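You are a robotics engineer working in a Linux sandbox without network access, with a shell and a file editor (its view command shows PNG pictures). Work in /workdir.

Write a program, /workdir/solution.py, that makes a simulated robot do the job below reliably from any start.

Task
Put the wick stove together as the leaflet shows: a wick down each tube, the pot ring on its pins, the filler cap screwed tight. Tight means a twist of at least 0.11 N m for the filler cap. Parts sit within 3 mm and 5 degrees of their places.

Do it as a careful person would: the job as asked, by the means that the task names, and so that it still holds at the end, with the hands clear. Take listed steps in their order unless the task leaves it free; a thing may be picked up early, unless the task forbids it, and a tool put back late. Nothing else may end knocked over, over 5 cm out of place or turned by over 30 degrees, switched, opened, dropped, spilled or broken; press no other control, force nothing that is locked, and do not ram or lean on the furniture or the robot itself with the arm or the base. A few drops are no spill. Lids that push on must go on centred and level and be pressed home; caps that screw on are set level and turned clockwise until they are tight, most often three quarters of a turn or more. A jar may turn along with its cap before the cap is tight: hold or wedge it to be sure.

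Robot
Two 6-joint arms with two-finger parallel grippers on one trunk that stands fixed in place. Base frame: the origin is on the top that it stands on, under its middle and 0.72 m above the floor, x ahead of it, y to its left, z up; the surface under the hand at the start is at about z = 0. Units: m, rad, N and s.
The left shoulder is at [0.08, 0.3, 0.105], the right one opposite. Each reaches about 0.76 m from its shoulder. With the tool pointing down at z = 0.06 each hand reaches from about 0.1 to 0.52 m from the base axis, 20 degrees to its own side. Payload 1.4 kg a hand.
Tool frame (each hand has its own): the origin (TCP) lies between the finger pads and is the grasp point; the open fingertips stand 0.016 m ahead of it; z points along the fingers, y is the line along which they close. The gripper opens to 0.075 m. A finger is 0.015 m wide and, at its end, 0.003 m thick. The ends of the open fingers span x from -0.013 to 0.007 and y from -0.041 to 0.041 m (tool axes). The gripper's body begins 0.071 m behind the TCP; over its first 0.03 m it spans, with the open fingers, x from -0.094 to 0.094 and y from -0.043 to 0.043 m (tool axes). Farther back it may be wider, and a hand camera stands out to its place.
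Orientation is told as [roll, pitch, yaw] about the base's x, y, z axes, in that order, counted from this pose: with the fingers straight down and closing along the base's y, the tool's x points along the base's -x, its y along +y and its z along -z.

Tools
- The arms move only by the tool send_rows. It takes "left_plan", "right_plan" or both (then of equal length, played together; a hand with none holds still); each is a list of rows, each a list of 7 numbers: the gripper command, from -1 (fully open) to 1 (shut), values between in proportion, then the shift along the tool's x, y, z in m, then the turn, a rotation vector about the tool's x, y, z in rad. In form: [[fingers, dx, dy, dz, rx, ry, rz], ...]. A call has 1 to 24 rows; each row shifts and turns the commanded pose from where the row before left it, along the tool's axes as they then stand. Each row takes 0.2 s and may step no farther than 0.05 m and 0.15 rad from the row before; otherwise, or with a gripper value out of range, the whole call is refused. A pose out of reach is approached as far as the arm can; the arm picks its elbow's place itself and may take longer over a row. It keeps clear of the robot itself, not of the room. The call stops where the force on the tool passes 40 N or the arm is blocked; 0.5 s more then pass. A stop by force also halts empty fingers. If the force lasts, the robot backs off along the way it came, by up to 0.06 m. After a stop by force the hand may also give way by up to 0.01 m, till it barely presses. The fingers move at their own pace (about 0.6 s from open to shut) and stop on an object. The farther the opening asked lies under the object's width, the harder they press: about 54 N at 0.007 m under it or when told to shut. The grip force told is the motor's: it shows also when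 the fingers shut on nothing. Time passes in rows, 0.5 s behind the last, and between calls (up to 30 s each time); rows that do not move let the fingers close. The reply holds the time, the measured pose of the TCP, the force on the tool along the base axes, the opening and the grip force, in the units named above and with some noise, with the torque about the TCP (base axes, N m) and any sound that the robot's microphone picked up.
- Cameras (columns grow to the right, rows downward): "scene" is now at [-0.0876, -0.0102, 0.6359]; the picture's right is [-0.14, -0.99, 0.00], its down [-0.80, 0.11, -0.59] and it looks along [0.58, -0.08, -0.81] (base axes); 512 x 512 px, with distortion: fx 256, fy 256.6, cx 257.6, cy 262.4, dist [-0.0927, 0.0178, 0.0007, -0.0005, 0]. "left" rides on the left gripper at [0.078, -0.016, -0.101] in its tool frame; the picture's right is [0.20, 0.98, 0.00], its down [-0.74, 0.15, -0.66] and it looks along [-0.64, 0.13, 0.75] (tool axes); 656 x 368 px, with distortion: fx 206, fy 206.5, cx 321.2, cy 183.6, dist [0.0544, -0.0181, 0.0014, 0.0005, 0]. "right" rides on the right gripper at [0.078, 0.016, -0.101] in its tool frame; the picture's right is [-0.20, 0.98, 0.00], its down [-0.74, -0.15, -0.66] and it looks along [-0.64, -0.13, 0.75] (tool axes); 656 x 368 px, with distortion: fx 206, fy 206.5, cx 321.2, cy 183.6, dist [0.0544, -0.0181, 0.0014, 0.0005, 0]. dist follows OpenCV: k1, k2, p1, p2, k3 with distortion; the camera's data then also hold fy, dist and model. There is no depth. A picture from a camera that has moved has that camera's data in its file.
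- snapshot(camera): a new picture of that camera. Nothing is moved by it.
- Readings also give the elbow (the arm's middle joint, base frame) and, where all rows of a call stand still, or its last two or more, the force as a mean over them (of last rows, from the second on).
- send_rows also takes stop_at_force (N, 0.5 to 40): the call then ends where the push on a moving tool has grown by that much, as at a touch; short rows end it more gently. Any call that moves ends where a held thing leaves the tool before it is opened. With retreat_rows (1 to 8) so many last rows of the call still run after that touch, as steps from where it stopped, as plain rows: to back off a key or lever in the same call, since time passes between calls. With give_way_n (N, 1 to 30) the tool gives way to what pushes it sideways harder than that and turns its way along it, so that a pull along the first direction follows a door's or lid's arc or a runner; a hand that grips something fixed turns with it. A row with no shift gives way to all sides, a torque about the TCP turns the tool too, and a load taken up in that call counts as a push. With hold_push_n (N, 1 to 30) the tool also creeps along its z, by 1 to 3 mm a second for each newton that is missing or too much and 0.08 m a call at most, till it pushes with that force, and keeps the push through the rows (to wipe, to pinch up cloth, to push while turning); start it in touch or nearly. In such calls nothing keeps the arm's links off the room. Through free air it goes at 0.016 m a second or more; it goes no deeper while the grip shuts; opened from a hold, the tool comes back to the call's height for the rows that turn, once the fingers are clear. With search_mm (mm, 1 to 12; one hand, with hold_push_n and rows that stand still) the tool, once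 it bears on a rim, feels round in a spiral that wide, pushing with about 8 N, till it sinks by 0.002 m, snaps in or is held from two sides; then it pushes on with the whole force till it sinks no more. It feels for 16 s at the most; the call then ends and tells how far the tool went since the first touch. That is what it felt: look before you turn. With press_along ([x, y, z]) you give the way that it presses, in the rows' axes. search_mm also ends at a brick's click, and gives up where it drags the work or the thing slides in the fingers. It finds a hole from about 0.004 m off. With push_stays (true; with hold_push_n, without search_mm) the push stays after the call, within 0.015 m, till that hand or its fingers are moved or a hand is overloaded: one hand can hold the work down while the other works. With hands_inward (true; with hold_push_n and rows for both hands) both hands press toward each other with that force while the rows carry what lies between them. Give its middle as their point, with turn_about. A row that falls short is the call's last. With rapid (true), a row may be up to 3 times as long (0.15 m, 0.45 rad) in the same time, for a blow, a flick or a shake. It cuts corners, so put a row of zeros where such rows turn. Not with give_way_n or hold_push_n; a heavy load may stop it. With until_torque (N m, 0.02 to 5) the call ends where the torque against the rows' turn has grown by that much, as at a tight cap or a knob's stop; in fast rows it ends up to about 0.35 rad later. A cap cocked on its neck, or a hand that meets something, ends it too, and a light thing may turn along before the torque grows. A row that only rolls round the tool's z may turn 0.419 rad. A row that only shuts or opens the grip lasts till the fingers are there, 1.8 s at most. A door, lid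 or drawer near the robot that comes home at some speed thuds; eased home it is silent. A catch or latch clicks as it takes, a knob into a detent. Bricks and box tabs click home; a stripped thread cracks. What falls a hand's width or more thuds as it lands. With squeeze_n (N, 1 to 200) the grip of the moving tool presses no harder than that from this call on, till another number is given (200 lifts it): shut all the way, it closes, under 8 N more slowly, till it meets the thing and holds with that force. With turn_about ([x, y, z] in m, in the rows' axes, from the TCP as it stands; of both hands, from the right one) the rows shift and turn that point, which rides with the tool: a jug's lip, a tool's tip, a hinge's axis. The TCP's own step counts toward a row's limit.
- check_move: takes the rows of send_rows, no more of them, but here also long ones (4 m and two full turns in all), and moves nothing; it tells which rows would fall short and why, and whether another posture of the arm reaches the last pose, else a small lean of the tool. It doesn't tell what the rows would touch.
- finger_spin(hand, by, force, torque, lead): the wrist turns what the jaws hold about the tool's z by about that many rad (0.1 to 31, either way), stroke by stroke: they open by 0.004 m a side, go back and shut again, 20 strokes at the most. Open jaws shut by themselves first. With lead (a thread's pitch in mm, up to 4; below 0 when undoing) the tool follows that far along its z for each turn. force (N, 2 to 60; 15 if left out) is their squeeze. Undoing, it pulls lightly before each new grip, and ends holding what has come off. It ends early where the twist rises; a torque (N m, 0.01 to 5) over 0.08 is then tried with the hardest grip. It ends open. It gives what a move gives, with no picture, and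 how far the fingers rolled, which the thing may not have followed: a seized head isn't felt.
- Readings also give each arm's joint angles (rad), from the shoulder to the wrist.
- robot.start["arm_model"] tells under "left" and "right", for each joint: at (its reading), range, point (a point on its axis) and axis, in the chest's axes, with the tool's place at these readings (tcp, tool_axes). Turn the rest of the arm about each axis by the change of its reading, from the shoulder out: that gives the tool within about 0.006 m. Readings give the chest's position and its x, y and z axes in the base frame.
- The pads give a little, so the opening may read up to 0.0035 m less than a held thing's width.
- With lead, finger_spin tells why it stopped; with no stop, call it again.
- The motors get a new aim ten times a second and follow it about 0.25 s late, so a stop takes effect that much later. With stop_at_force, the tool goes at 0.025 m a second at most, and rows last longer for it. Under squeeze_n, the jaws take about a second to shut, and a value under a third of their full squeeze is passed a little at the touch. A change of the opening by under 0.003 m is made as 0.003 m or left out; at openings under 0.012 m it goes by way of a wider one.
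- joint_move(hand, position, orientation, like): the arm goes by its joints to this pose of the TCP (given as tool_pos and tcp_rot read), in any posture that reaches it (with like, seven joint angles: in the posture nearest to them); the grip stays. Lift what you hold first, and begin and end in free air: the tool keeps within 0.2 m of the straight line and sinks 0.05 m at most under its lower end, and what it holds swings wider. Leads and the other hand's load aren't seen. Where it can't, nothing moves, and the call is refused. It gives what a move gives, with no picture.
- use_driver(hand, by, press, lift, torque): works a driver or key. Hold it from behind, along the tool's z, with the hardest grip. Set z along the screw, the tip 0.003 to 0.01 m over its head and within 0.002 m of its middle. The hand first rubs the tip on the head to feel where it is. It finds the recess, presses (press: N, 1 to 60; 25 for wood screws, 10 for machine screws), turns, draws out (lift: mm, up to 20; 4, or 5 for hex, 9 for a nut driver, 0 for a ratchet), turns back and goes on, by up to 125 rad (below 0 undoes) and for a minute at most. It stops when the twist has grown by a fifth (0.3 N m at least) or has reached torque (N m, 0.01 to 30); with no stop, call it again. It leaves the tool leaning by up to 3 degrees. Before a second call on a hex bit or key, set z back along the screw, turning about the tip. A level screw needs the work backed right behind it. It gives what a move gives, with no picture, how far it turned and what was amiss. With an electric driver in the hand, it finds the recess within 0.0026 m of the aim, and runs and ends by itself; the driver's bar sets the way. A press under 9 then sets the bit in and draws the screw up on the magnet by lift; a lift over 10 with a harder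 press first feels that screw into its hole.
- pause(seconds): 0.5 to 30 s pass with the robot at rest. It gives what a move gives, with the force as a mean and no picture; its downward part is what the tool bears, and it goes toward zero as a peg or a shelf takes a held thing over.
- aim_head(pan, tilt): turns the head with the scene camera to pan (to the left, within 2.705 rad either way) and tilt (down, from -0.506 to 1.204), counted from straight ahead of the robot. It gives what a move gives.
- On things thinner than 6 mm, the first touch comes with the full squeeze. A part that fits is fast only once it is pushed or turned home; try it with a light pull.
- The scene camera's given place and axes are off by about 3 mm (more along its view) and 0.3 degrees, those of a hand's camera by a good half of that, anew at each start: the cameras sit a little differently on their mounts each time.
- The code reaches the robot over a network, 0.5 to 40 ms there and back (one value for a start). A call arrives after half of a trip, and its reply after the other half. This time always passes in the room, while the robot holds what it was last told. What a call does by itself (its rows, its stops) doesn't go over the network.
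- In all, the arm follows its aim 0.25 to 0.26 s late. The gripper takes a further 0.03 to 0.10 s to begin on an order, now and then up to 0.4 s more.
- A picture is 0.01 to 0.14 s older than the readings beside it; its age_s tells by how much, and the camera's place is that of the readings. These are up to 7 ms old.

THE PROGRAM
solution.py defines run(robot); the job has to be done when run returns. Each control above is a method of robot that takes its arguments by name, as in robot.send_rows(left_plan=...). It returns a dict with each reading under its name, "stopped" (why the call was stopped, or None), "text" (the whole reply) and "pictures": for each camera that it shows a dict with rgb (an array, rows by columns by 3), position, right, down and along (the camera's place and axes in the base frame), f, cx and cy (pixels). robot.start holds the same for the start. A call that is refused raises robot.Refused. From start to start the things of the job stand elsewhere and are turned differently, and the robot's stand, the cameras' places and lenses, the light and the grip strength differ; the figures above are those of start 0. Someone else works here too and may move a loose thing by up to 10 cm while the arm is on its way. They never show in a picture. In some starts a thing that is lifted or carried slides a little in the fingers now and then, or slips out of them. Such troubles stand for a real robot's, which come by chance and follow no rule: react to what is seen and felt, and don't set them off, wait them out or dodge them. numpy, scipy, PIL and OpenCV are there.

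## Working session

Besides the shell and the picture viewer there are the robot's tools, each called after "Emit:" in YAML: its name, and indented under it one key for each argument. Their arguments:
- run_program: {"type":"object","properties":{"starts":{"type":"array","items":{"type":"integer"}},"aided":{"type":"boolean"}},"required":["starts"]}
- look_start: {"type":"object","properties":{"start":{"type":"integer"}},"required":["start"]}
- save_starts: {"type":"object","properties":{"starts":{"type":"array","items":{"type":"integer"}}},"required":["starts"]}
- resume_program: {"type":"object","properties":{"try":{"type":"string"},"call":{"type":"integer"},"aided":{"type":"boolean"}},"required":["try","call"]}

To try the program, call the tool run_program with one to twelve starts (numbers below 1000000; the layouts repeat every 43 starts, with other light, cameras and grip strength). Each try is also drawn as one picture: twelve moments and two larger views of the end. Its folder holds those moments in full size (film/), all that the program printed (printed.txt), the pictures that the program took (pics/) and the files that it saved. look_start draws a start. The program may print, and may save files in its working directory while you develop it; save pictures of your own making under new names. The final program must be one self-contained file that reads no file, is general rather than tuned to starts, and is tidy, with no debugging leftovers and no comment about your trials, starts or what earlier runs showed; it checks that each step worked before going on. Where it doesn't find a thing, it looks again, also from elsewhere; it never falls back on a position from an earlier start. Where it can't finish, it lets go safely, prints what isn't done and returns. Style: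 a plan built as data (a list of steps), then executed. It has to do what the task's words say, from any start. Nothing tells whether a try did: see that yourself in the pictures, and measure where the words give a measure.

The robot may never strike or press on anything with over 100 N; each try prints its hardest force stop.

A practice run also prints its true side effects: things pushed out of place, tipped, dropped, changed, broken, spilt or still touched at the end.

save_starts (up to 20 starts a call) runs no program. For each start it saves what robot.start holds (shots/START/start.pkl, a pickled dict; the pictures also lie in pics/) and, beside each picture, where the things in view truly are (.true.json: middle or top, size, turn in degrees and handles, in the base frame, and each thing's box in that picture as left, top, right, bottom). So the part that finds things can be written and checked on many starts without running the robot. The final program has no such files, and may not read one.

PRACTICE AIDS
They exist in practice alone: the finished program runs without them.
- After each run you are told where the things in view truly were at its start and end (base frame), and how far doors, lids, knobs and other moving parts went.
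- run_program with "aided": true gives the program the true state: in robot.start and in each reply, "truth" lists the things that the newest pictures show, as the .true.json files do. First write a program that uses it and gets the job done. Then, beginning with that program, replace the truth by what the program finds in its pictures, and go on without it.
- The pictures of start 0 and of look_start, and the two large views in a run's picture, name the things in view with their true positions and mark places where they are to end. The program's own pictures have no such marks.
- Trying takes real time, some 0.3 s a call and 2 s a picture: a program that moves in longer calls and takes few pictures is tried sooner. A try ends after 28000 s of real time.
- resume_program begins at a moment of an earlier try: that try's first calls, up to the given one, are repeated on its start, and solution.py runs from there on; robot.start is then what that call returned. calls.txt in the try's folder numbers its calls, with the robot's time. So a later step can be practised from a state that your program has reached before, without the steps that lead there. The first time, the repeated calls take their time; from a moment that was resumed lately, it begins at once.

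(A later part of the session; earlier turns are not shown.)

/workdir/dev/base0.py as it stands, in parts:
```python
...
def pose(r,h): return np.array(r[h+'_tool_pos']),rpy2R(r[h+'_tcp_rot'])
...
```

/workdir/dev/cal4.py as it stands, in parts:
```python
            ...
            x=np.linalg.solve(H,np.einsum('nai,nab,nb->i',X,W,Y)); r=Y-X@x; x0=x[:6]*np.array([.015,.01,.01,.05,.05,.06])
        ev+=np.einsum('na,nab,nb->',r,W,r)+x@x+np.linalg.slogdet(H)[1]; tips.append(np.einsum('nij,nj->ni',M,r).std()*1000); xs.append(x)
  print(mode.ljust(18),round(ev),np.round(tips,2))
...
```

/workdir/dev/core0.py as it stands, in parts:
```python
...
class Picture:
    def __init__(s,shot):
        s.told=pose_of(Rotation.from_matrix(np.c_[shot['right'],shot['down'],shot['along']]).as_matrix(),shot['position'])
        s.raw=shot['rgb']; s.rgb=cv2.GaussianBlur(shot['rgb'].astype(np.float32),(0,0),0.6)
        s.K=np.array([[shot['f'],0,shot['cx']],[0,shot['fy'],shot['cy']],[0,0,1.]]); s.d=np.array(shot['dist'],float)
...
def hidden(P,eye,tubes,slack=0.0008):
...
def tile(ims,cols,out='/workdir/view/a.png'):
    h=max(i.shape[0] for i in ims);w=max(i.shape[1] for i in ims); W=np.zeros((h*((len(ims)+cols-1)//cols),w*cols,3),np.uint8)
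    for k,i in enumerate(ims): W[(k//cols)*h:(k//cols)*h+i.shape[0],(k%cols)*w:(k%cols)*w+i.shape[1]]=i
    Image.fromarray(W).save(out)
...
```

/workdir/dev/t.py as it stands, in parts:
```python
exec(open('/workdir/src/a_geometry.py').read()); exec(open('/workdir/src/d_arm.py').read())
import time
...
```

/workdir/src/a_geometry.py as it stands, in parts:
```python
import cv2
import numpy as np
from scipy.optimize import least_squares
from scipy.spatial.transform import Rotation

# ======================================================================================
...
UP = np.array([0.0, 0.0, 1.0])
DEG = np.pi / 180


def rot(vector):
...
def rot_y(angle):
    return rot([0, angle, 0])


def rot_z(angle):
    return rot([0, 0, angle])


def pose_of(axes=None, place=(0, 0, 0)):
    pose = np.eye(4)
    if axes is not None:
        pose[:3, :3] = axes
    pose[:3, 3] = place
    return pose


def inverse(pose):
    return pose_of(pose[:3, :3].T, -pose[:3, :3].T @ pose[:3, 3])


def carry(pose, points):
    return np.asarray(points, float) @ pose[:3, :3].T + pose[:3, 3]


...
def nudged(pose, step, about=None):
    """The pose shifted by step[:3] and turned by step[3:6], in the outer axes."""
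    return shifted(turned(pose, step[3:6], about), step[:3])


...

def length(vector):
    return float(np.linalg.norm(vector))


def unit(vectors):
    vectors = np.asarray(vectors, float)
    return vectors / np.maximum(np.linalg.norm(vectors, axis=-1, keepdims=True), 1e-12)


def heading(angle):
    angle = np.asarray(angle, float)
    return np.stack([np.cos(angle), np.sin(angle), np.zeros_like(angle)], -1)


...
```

View /workdir/view/a.png

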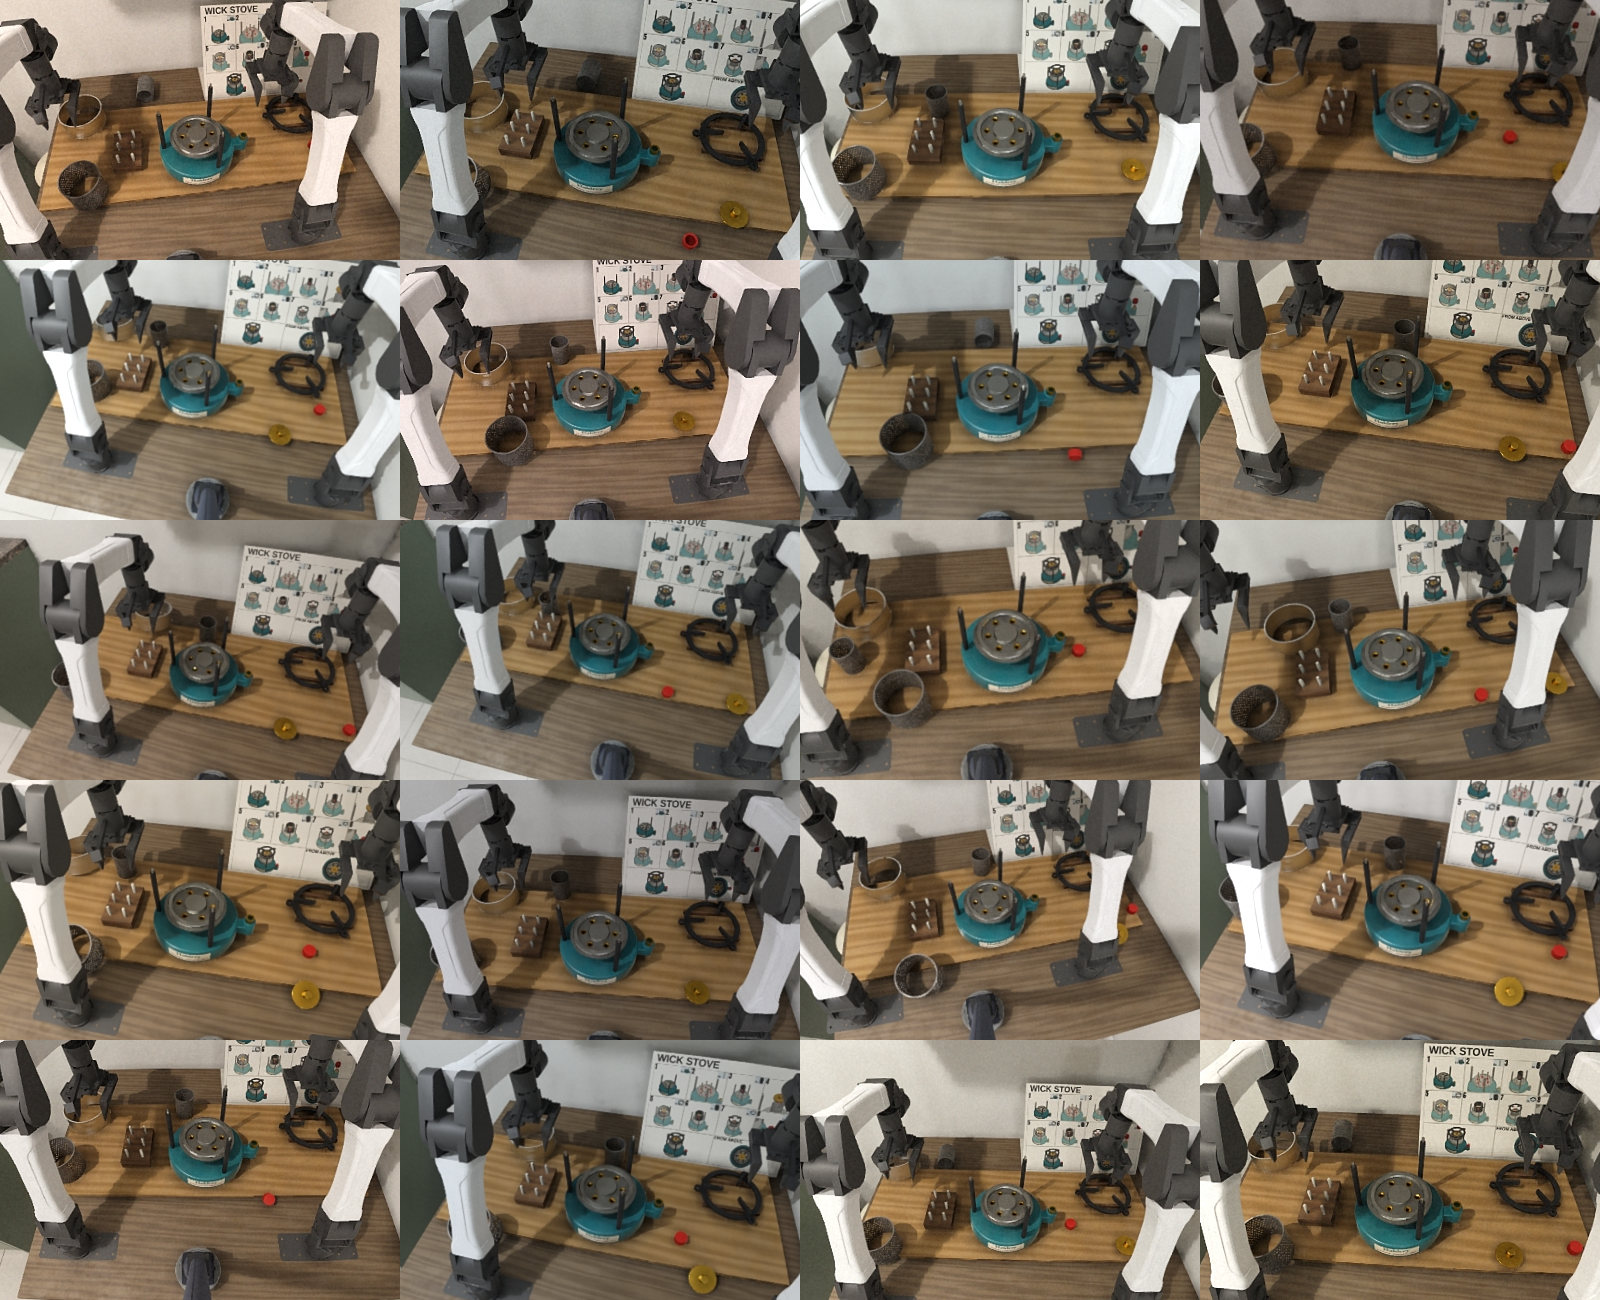

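View /workdir/view/b.png

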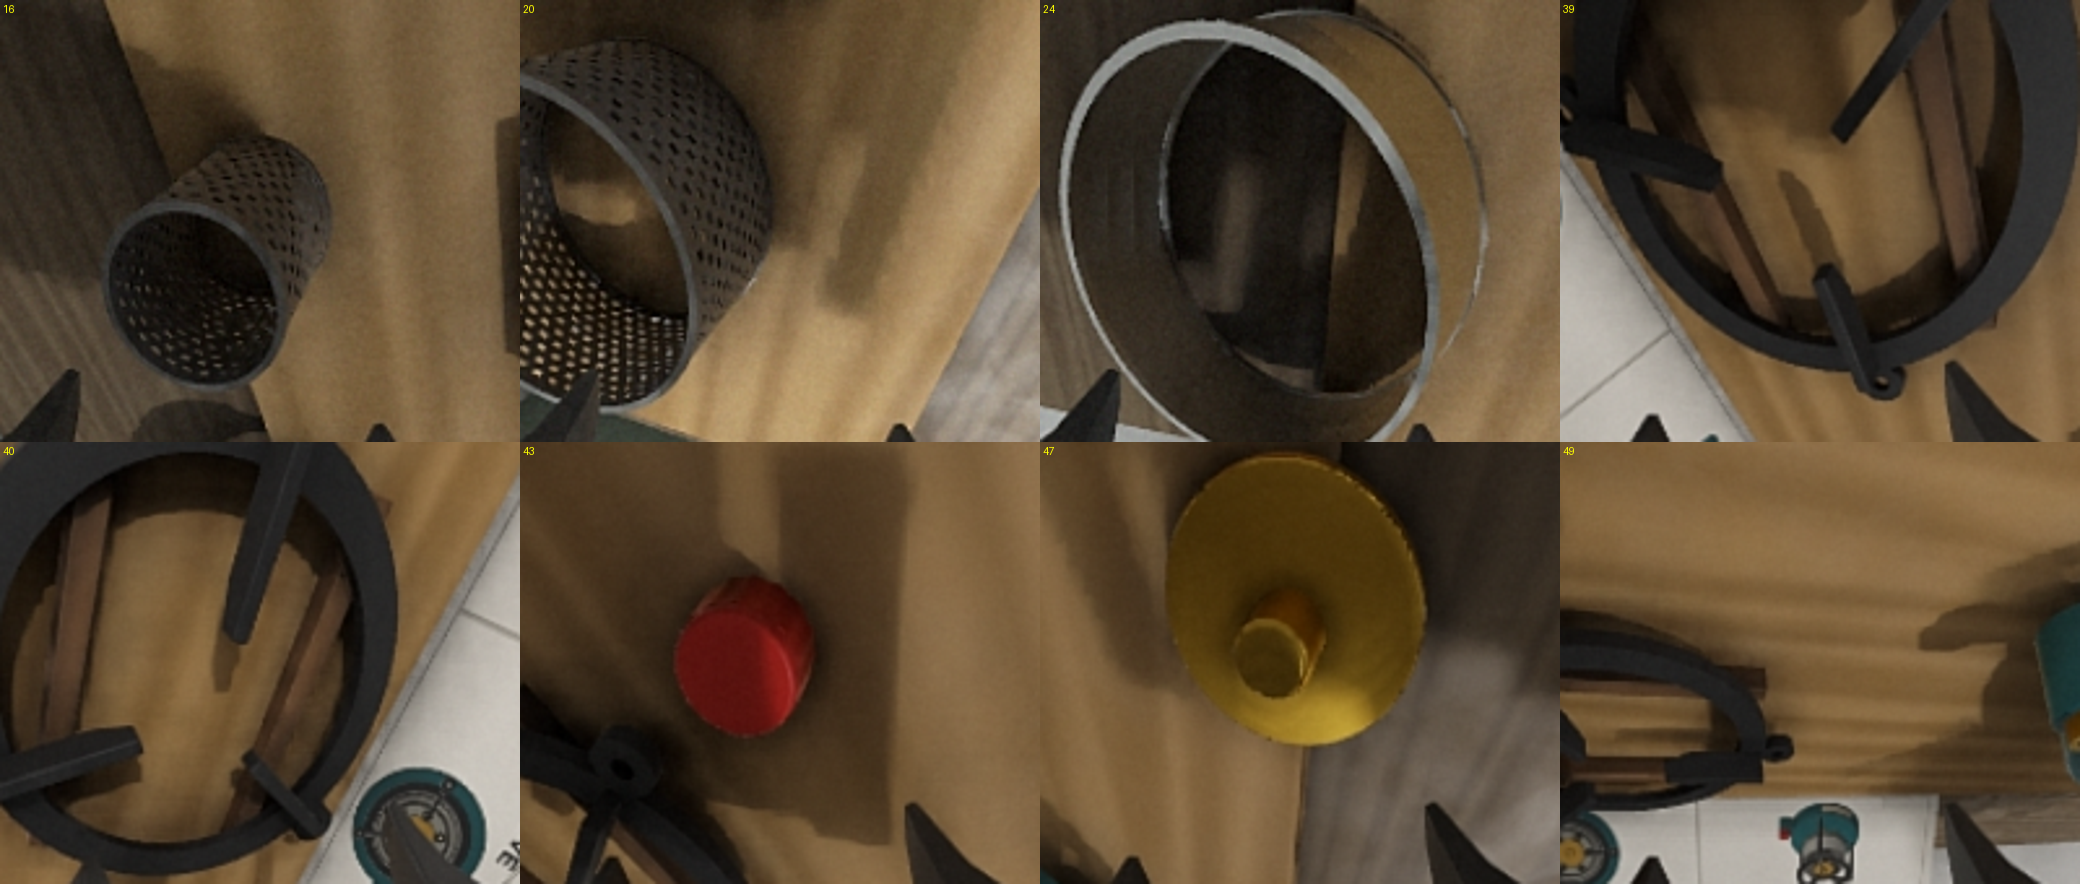

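```bash
cd /workdir; python3 - <<'EOF'
s=open('src/a_geometry.py').read()
s=s.replace('''import cv2
import numpy as np
from scipy.optimize import least_squares
from scipy.spatial.transform import Rotation
''','''from collections import namedtuple
from functools import cached_property

import cv2
import numpy as np
from scipy.linalg import block_diag
from scipy.spatial.transform import Rotation
''')
s=s.replace('''DEG = np.pi / 180
''','''DEG = np.pi / 180
RANDOM = np.random.default_rng(0)
''')
s=s.replace('''def length(vector):''','''def lever(offset):
    """Takes a small step about one point to the same step about a point that far from it."""
    matrix = np.eye(6)
    matrix[:3, 3:] = np.cross(np.eye(3), offset).T
    return matrix


def length(vector):''')
open('src/a_geometry.py','w').write(s)
EOF
cat > src/b_shapes.py <<'EOF'
# ======================================================================================
# Shapes. Everything is made of tubes and boxes, which give both the edges that a camera
# should see and the room that the arms have to leave.
# ======================================================================================

# How the inside of an edge looks against what lies beside it.
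NONE, DARK, TEAL, RED, BRASS, HOLE, PALE, GREY, WOOD, ANY = range(-1, 9)
TOP, BOTTOM, BOTH, NEITHER = (1,), (-1,), (1, -1), ()

Solid = namedtuple("Solid", "pose half radius outline face ends")
Edges = namedtuple("Edges", "points along outward looks")


def tube(inner, outer, low, high, outline=NONE, face=NONE, ends=BOTH, at=(0, 0)):
    radius = (inner + outer) / 2 if inner else 0.0
    return Solid(pose_of(None, [at[0], at[1], (low + high) / 2]),
                 (outer - radius, outer, (high - low) / 2), radius, outline, face, ends)


def box(xs, ys, zs, outline=NONE, face=NONE, ends=BOTH, axes=np.eye(3)):
    low, high = np.array([xs, ys, zs], float).T
    return Solid(pose_of(axes, axes @ (low + high) / 2), (high - low) / 2, np.nan, outline, face, ends)


class Solids:
    """Tubes and boxes in one frame, laid out for tests on many points at once."""

    def __init__(self, placed):
        pairs = [(pose @ solid.pose, solid) for pose, solids in placed for solid in solids]
        poses = np.array([pose for pose, _ in pairs])
        self.axes = poses[:, :3, :3].transpose(1, 2, 0).reshape(3, -1)
        self.origin = np.einsum("mji,mj->im", poses[:, :3, :3], poses[:, :3, 3]).ravel()
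        self.half = np.array([solid.half for _, solid in pairs]).T
        self.radius = np.array([solid.radius for _, solid in pairs])
        self.round = ~np.isnan(self.radius)

    def local(self, points):
        return np.split(points @ self.axes - self.origin, 3, axis=-1)

    def distance(self, points):
        x, y, z = self.local(points)
        dx = np.abs(np.where(self.round, np.sqrt(x * x + y * y) - self.radius, x)) - self.half[0]
        dy = np.where(self.round, -1.0, np.abs(y) - self.half[1])
        dz = np.abs(z) - self.half[2]
        outside = np.sqrt(np.maximum(dx, 0) ** 2 + np.maximum(dy, 0) ** 2 + np.maximum(dz, 0) ** 2)
        return (outside + np.minimum(np.maximum(np.maximum(dx, dy), dz), 0)).min(axis=1)

    def entry(self, eye, points, slack=0.0007):
        """The share of the way from the eye to each point at which a solid is met; inf if none is."""
        start = self.local(eye)
        way = [np.where(np.abs(end - begin) < 1e-9, 1e-9, end - begin) for begin, end in zip(start, self.local(points))]
        near, far = 0.0, 1.0
        for begin, step, half in zip(start, way, (np.where(self.round, self.half[1], self.half[0]), *self.half[1:])):
            middle, reach = -begin / step, (half - slack) / np.abs(step)
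            near, far = np.maximum(near, middle - reach), np.minimum(far, middle + reach)
        square = way[0] ** 2 + way[1] ** 2
        middle = -(start[0] * way[0] + start[1] * way[1]) / square
        miss = start[0] ** 2 + start[1] ** 2 - middle ** 2 * square
        outer = np.where(self.round, self.half[1] - slack, 9.0)
        bore = np.where(self.radius > 0, self.radius - self.half[0] + slack, 0.0)
        outer, bore = (np.sqrt(np.maximum(radius ** 2 - miss, 0) / square) for radius in (outer, bore))
        near, far = np.maximum(near, middle - outer), np.minimum(far, middle + outer)
        near = np.where(np.abs(near - middle) < bore, middle + bore, near)
        return np.where(near < far, near, np.inf).min(axis=1)


def balls_hide(balls, eye, points):
    way, to_ball = points - eye, balls[:, :3] - eye
    square = (way ** 2).sum(axis=1)[:, None]
    dot = way @ to_ball.T
    share = np.clip(dot / square, 0, 1)
    return ((to_ball ** 2).sum(axis=1) - 2 * share * dot + share ** 2 * square < balls[:, 3] ** 2).any(axis=1)


def spaced(span, spacing, least=1):
    count = max(least, round(span / spacing))
    return (np.arange(count) + 0.5) * span / count, span / count


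def walls_of(solid):
    """A tube's walls: their radius, and 1 for the outer one or -1 for the inner one."""
    return [(solid.half[1], 1)] + ([(solid.radius - solid.half[0], -1)] if solid.radius else [])


def borders_of(solid, spacing):
    """Runs of points where two faces meet: points, steps along, both normals, the first face's look."""
    half = np.array(solid.half)
    if np.isnan(solid.radius):
        x, y, z = np.eye(3)
        for wall, run in ((x, y), (y, -x), (-x, -y), (-y, x)):
            for first, way, face in [(end * z, run, solid.face) for end in solid.ends] + [(run, z, NONE)]:
                places, step = spaced(2 * np.abs(way) @ half, spacing)
                yield (first + wall - way) * half + places[:, None] * way, step * way, first, wall, face
        return
    for radius, side in walls_of(solid):
        places, step = spaced(2 * np.pi * radius, spacing, 10)
        out = heading(places / radius)
        for end in solid.ends:
            yield radius * out + end * half[2] * UP, step * np.cross(UP, out), end * UP, side * out, solid.face


class Shape:
    """A rigid thing's form. Its z is its upright axis; folds tells how often it repeats about it."""

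    def __init__(self, solids, folds=0, spacing=0.004):
        self.solids, self.folds = solids, folds
        borders, flanks = [], []
        for solid in solids:
            if solid.outline == NONE and solid.face == NONE:
                continue
            for points, *vectors, face in borders_of(solid, spacing):
                vectors = [np.broadcast_to(solid.pose[:3, :3] @ np.transpose(v), (3, len(points))).T if np.ndim(v) > 1
                           else np.broadcast_to(solid.pose[:3, :3] @ v, points.shape) for v in vectors]
                borders.append(np.c_[(carry(solid.pose, points), *vectors, np.tile([face, solid.outline], (len(points), 1)))])
            if not np.isnan(solid.radius):
                places, step = spaced(2 * solid.half[2], spacing)
                flanks += [(*(solid.pose[:3, 3] + (z - solid.half[2]) * UP), solid.half[1], side, step, solid.outline)
                           for z in places for side in (1, -1)]
        self.borders, self.flanks = np.vstack(borders), np.array(flanks).reshape(-1, 7)

    @cached_property
    def hull(self):
        """Points on the edges of all its solids."""
        return np.vstack([carry(solid.pose, run[0]) for solid in self.solids
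                          for run in borders_of(solid._replace(ends=BOTH), 0.014)])

    @cached_property
    def middle(self):
        return np.array([0, 0, (self.hull[:, 2].min() + self.hull[:, 2].max()) / 2])

    @cached_property
    def size(self):
        return np.linalg.norm(self.hull - self.middle, axis=1).max()

    def edges(self, pose, eye):
        """The edges that face an eye, with the shape at a pose; some may be hidden."""
        eye = carry(inverse(pose), eye)
        points, along, first, second, (face, outline) = *np.split(self.borders[:, :12], 4, axis=1), self.borders[:, 12:].T
        sees_first, sees_second = (((eye - points) * normal).sum(axis=1) > 0 for normal in (first, second))
        looks = np.where(sees_first & (face != NONE), face, np.where(sees_first != sees_second, outline, NONE))
        centres, (radius, side, step, flank_looks) = self.flanks[:, :3], self.flanks[:, 3:].T
        dx, dy = (eye - centres)[:, :2].T
        out = heading(np.arctan2(dy, dx) + side * np.arccos(np.minimum(radius / np.hypot(dx, dy), 1)))
        looks = np.r_[looks, np.where(np.hypot(dx, dy) > radius, flank_looks, NONE)].astype(int)
        seen = looks != NONE
        return Edges(carry(pose, np.r_[points, centres + radius[:, None] * out][seen]),
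                     np.r_[along, step[:, None] * UP][seen] @ pose[:3, :3].T,
                     np.r_[np.where(sees_first[:, None], second, first), out][seen] @ pose[:3, :3].T, looks[seen])
EOF
cat > src/c_things.py <<'EOF'
# ======================================================================================
# The things of the job, each in its own frame with the origin under its middle.
# ======================================================================================

PLATE_TOP, PIN_SHOULDER, NECK_TOP = 0.091, 0.1796, 0.069
TUBE_PLACES = 0.0387 * heading(np.arange(30, 360, 60) * DEG)
POST_BEARINGS = np.array([90, -30, -150]) * DEG
POST_PLACES = 0.09 * heading(POST_BEARINGS)
NECK_PLACE = np.array([0.0, -0.1277, 0.0])

STOVE = Shape([tube(0, 0.102, 0.002, 0.046, TEAL),
               tube(0, 0.045, 0.046, 0.085),
               tube(0, 0.0706, 0.085, PLATE_TOP, GREY),
               tube(0, 0.0242, 0.09, 0.0984, face=ANY, ends=TOP),
               tube(0.0535, 0.0615, 0.09, 0.097),
               box((-0.012, 0.012), (-0.125, -0.1), (0.025, 0.046)),
               tube(0, 0.0145, 0.03, 0.061, TEAL, ends=NEITHER, at=NECK_PLACE),
               tube(0.0065, 0.0102, 0.061, NECK_TOP, BRASS, BRASS, TOP, NECK_PLACE)]
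              + [tube(0, 0.0066, 0.089, PLATE_TOP, face=HOLE, ends=TOP, at=place) for place in TUBE_PLACES]
              + [tube(0, 0.0059, 0.046, PIN_SHOULDER, DARK, ends=TOP, at=place) for place in POST_PLACES]
              + [tube(0, 0.003, PIN_SHOULDER + 0.003, 0.191, ANY, ends=NEITHER, at=place) for place in POST_PLACES], folds=1)

# The board's origin is the middle of its top. The table, the walls and the leaflet go with it.
BOARD_TOP, BOARD_HALF, BLOCK_TOP = 0.015, np.array([0.165, 0.44]), 0.028
STOVE_ON_BOARD = np.array([-0.045, 0.01, 0.0])
WICK_HOLES = np.array([(x, y, 0.0) for x in (-0.06, -0.02, 0.02) for y in (0.225, 0.185)])
BOARD = Shape([box((-0.165, 0.165), (-0.44, 0.44), (-BOARD_TOP, 0), face=WOOD, ends=TOP),
               box((-0.0825, 0.0425), (0.1625, 0.2475), (0, BLOCK_TOP), DARK)]
              + [box((x - 0.006, x + 0.006), (-0.386, -0.226), (0, 0.012)) for x in (0.015, 0.105)]
              + [box((-0.43, 0.37), (-0.5, 0.46), (-0.08, -BOARD_TOP))], folds=1, spacing=0.008)
SURROUNDINGS = [box((0.375, 0.6), (-0.7, 0.9), (-0.1, 1.0)),
                box((-0.6, 0.6), (-0.7, -0.505), (-0.1, 1.0)),
                box((0.138, 0.19), (-0.49, -0.015), (0.07, 0.43), axes=rot_y(36 * DEG))]
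ROBOT_STAND = [tube(0, 0.05, 0, 0.7)] + [solid for y in (0.3, -0.3) for solid in (
    tube(0, 0.045, 0, 0.065, at=(0.06, y)), box((0.02, 0.1), (y - 0.1, y + 0.1), (0, 0.012)))]

WICK = Shape([tube(0, 0.0036, 0, 0.058, PALE)], spacing=0.002)
INNER_SLEEVE = Shape([tube(0.027, 0.0295, 0, 0.075, GREY, PALE)])
OUTER_SLEEVE = Shape([tube(0.048, 0.051, 0, 0.08, GREY, PALE)])
SHIELD = Shape([tube(0.0635, 0.067, 0, 0.055, NONE, PALE)])
SPREADER = Shape([tube(0, 0.025, 0, 0.006, BRASS, ends=BOTTOM),
                  tube(0, 0.031, 0.006, 0.009, BRASS),
                  tube(0, 0.008, 0.009, 0.025, face=ANY, ends=TOP)], spacing=0.003)
CAP = Shape([tube(0, 0.015, 0, 0.017, RED)], spacing=0.002)
POT_RING = Shape([tube(0.068, 0.082, 0, 0.008, DARK)]
                 + [tube(0.004, 0.0095, 0, 0.008, DARK, at=place) for place in POST_PLACES]
                 + [box((0.03, 0.082), (-0.003, 0.003), (0.008, 0.024), DARK, axes=rot_z(bearing))
                    for bearing in POST_BEARINGS], folds=3)
EOF
cat > src/e_vision.py <<'EOF'
# ======================================================================================
# Vision: laying a shape's edges onto those in a picture.
# ======================================================================================

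Trace = namedtuple("Trace", "pixels normals looks weights slopes")
Match = namedtuple("Match", "pose pull firmness score extent")


def likeness(rgb):
    """One value for each look. Their differences don't depend on the light's strength or colour."""
    r, g, b = np.moveaxis(np.log(np.maximum(rgb, 0) + 8), -1, 0)
    return np.stack([-np.maximum(np.maximum(r, g), b), (g + b) / 2 - r, r - g, g - b, -b, b,
                     -2 * np.abs(r - b), r + g - b, (r + g + b) / 3], -1)


def contrast(inner, outer, looks):
    return np.where(looks == ANY, np.abs(inner - outer), inner - outer)


class Picture:
    def __init__(self, shot):
        axes = Rotation.from_matrix(np.c_[shot["right"], shot["down"], shot["along"]]).as_matrix()
        self.told = pose_of(axes, shot["position"])
        self.rgb = cv2.GaussianBlur(np.asarray(shot["rgb"], np.float32), (0, 0), 0.6)
        self.focal, self.centre = np.array([shot["f"], shot["fy"]]), np.array([shot["cx"], shot["cy"]])
        self.bend = shot["dist"]
        self.maps = {}

    def pixels(self, camera, points):
        """Where points show; NaN for those that lie outside the picture."""
        seen = carry(inverse(camera), points)
        x, y = np.moveaxis(seen[..., :2] / np.maximum(seen[..., 2:], 1e-6), -1, 0)
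        k1, k2, p1, p2, _ = self.bend
        r2 = x * x + y * y
        scale = 1 + k1 * r2 + k2 * r2 * r2
        pixels = self.centre + self.focal * np.stack([x * scale + 2 * p1 * x * y + p2 * (r2 + 2 * x * x),
                                                      y * scale + 2 * p2 * x * y + p1 * (r2 + 2 * y * y)], -1)
        inside = (r2 < 3.6) & (pixels > 3).all(axis=-1) & (pixels < np.array(self.rgb.shape[1::-1]) - 4).all(axis=-1)
        return np.where(inside[..., None], pixels, np.nan)

    def trace(self, camera, shape, pose, hides):
        """A shape's visible edges, and how their pixels move with a small step of its pose."""
        edges = shape.edges(pose, camera[:3, 3])
        around = self.pixels(camera, edges.points[:, None] + 1e-4 * np.eye(4, 3, -1))
        seen = ~np.isnan(around).any(axis=(1, 2))
        seen[seen] = ~hides(edges.points[seen])
        points, along, outward, looks = (column[seen] for column in edges)
        pixels, slopes = around[seen, 0], (around[seen, 1:] - around[seen, :1]).transpose(0, 2, 1) / 1e-4
        along, outward = (np.einsum("nij,nj->ni", slopes, vectors) for vectors in (along, outward))
        normals = unit(along[:, ::-1] * [1, -1])
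        normals *= np.where((normals * outward).sum(axis=1) < 0, -1, 1)[:, None]
        slopes = np.concatenate([slopes, np.cross((points - pose[:3, 3])[:, None], slopes)], axis=2)
        return Trace(pixels, normals, looks, np.minimum(np.linalg.norm(along, axis=1) / 3, 1), slopes)

    def agreement(self, trace, moves, blur):
        """For each set of moves of a trace's pixels, how much edge of the right look lies under it."""
        if blur not in self.maps:
            self.maps[blur] = likeness(cv2.GaussianBlur(self.rgb, (0, 0), 0.6 * blur))
        height, width = self.rgb.shape[:2]
        sides = []
        for side in (-blur, blur):
            spots = (trace.pixels + side * trace.normals + 0.5 + moves).astype(np.int32)
            sides.append(self.maps[blur][spots[..., 1].clip(0, height - 1), spots[..., 0].clip(0, width - 1), trace.looks])
        return np.tanh(contrast(*sides, trace.looks) / 0.4) @ trace.weights

    def edges_across(self, trace, reach):
        """How far out along each normal the picture's edges lie, and how well they have the look."""
        steps = np.arange(-reach - 2.5, reach + 2.6, 0.5)
        profile = 0
        for aside in (-1, 0, 1):
            line = trace.pixels + aside * trace.normals[:, ::-1] * [1, -1]
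            spots = (line[:, None] + steps[:, None] * trace.normals[:, None]).astype(np.float32)
            profile = profile + cv2.remap(self.rgb, spots, None, cv2.INTER_CUBIC, borderMode=cv2.BORDER_REPLICATE) / 3
        rise = np.linalg.norm(profile[:, 5:-3] - profile[:, 3:-5], axis=-1)
        before, here, after = rise[:, :-2], rise[:, 1:-1], rise[:, 2:]
        offsets = steps[5:-5] + np.clip(0.25 * (before - after) / np.minimum(before - 2 * here + after, -1e-6), -1, 1)
        values = likeness(profile)[np.arange(len(profile)), :, trace.looks]
        clear = np.maximum(contrast(values[:, 2:-8], values[:, 8:-2], trace.looks[:, None]) - 0.03, 0)
        return offsets, ((here >= before) & (here > after)) * np.tanh(clear / 0.2) * np.tanh(here / 5)


def thinned(trace, count):
    keep = np.unique(np.linspace(0, len(trace.looks) - 1, count).astype(int))
    trace = Trace(*(column[keep] for column in trace))
    return trace._replace(weights=trace.weights / trace.weights.sum())


def likely_steps(picture, trace, spread):
    """The few steps, within a spread, after which the edges lie best; found by a narrowing random search."""
    values, vectors = np.linalg.eigh(spread)
    root = vectors * np.sqrt(np.maximum(values, 0))
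    trace = thinned(trace, 90)
    slopes = (trace.slopes @ root).astype(np.float32)
    sway = np.sqrt((slopes ** 2).sum(axis=1).mean(axis=0))
    if length(sway) < 1.5:
        return [np.zeros(6)]
    tries = RANDOM.normal(size=(int(np.clip(250 * length(sway), 600, 4000)), 6))
    for blur, keep in ((4, 80), (2.5, 40), (1.5, 20), (1.5, 20)):
        moves = (tries.astype(np.float32) @ slopes.reshape(-1, 6).T).reshape(len(tries), -1, 2)
        best = tries[np.argsort(0.004 * (tries ** 2).sum(axis=1) - picture.agreement(trace, moves, blur))[:keep]]
        tries = np.r_[best, np.repeat(best, 16, axis=0)
                      + RANDOM.normal(size=(16 * keep, 6)) * np.minimum(0.5 * blur / (sway + 1e-9), 0.5)]
    picked = [best[0]]
    for step in best:
        if len(picked) < 3 and all(length((step - other) * sway) > 3 for other in picked):
            picked.append(step)
    return [root @ step for step in picked]


def polish(picture, trace_at, pose, spread, step):
    """Draws the edges onto the picture's from a first step on, held by the spread about the pose."""
    for width in (3.0, 2.0, 1.4, 1.0, 0.9, 0.8):
        trace = trace_at(nudged(pose, step))
        if trace.weights.sum() < 3:
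            return None
        offsets, strengths = picture.edges_across(trace, np.ceil(2 * width))
        strengths = strengths * np.exp(-0.5 * (offsets / width) ** 2)
        offsets = offsets[np.arange(len(offsets)), strengths.argmax(axis=1)]
        weights = strengths.max(axis=1) * trace.weights
        slopes = np.einsum("ni,nij->nj", trace.normals, trace.slopes)
        firmness = (slopes.T * weights) @ slopes / 0.7 ** 2
        pull = np.linalg.solve(np.eye(6) + firmness @ spread, (slopes.T * weights) @ offsets / 0.7 ** 2 + firmness @ step)
        step = spread @ pull
    return Match(nudged(pose, step), pull, firmness, weights.sum() / trace.weights.sum(), trace.weights.sum())


def fit(picture, camera, shape, pose, spread, hides):
    """The best match of a shape that is expected at a pose, with that covariance; None if out of sight."""
    def trace_at(where):
        own = Solids([(where, shape.solids)])
        return picture.trace(camera, shape, where, lambda points: hides(points) | (own.entry(camera[:3, 3], points) < 1))

    trace = trace_at(pose)
    if trace.weights.sum() < 3:
        return None
    matches = [polish(picture, trace_at, pose, spread, step) for step in likely_steps(picture, trace, spread)]
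    return max(filter(None, matches), default=None,
               key=lambda match: match.score * match.extent - 0.5 * match.pull @ spread @ match.pull)
EOF
```

```text
(no output)
```

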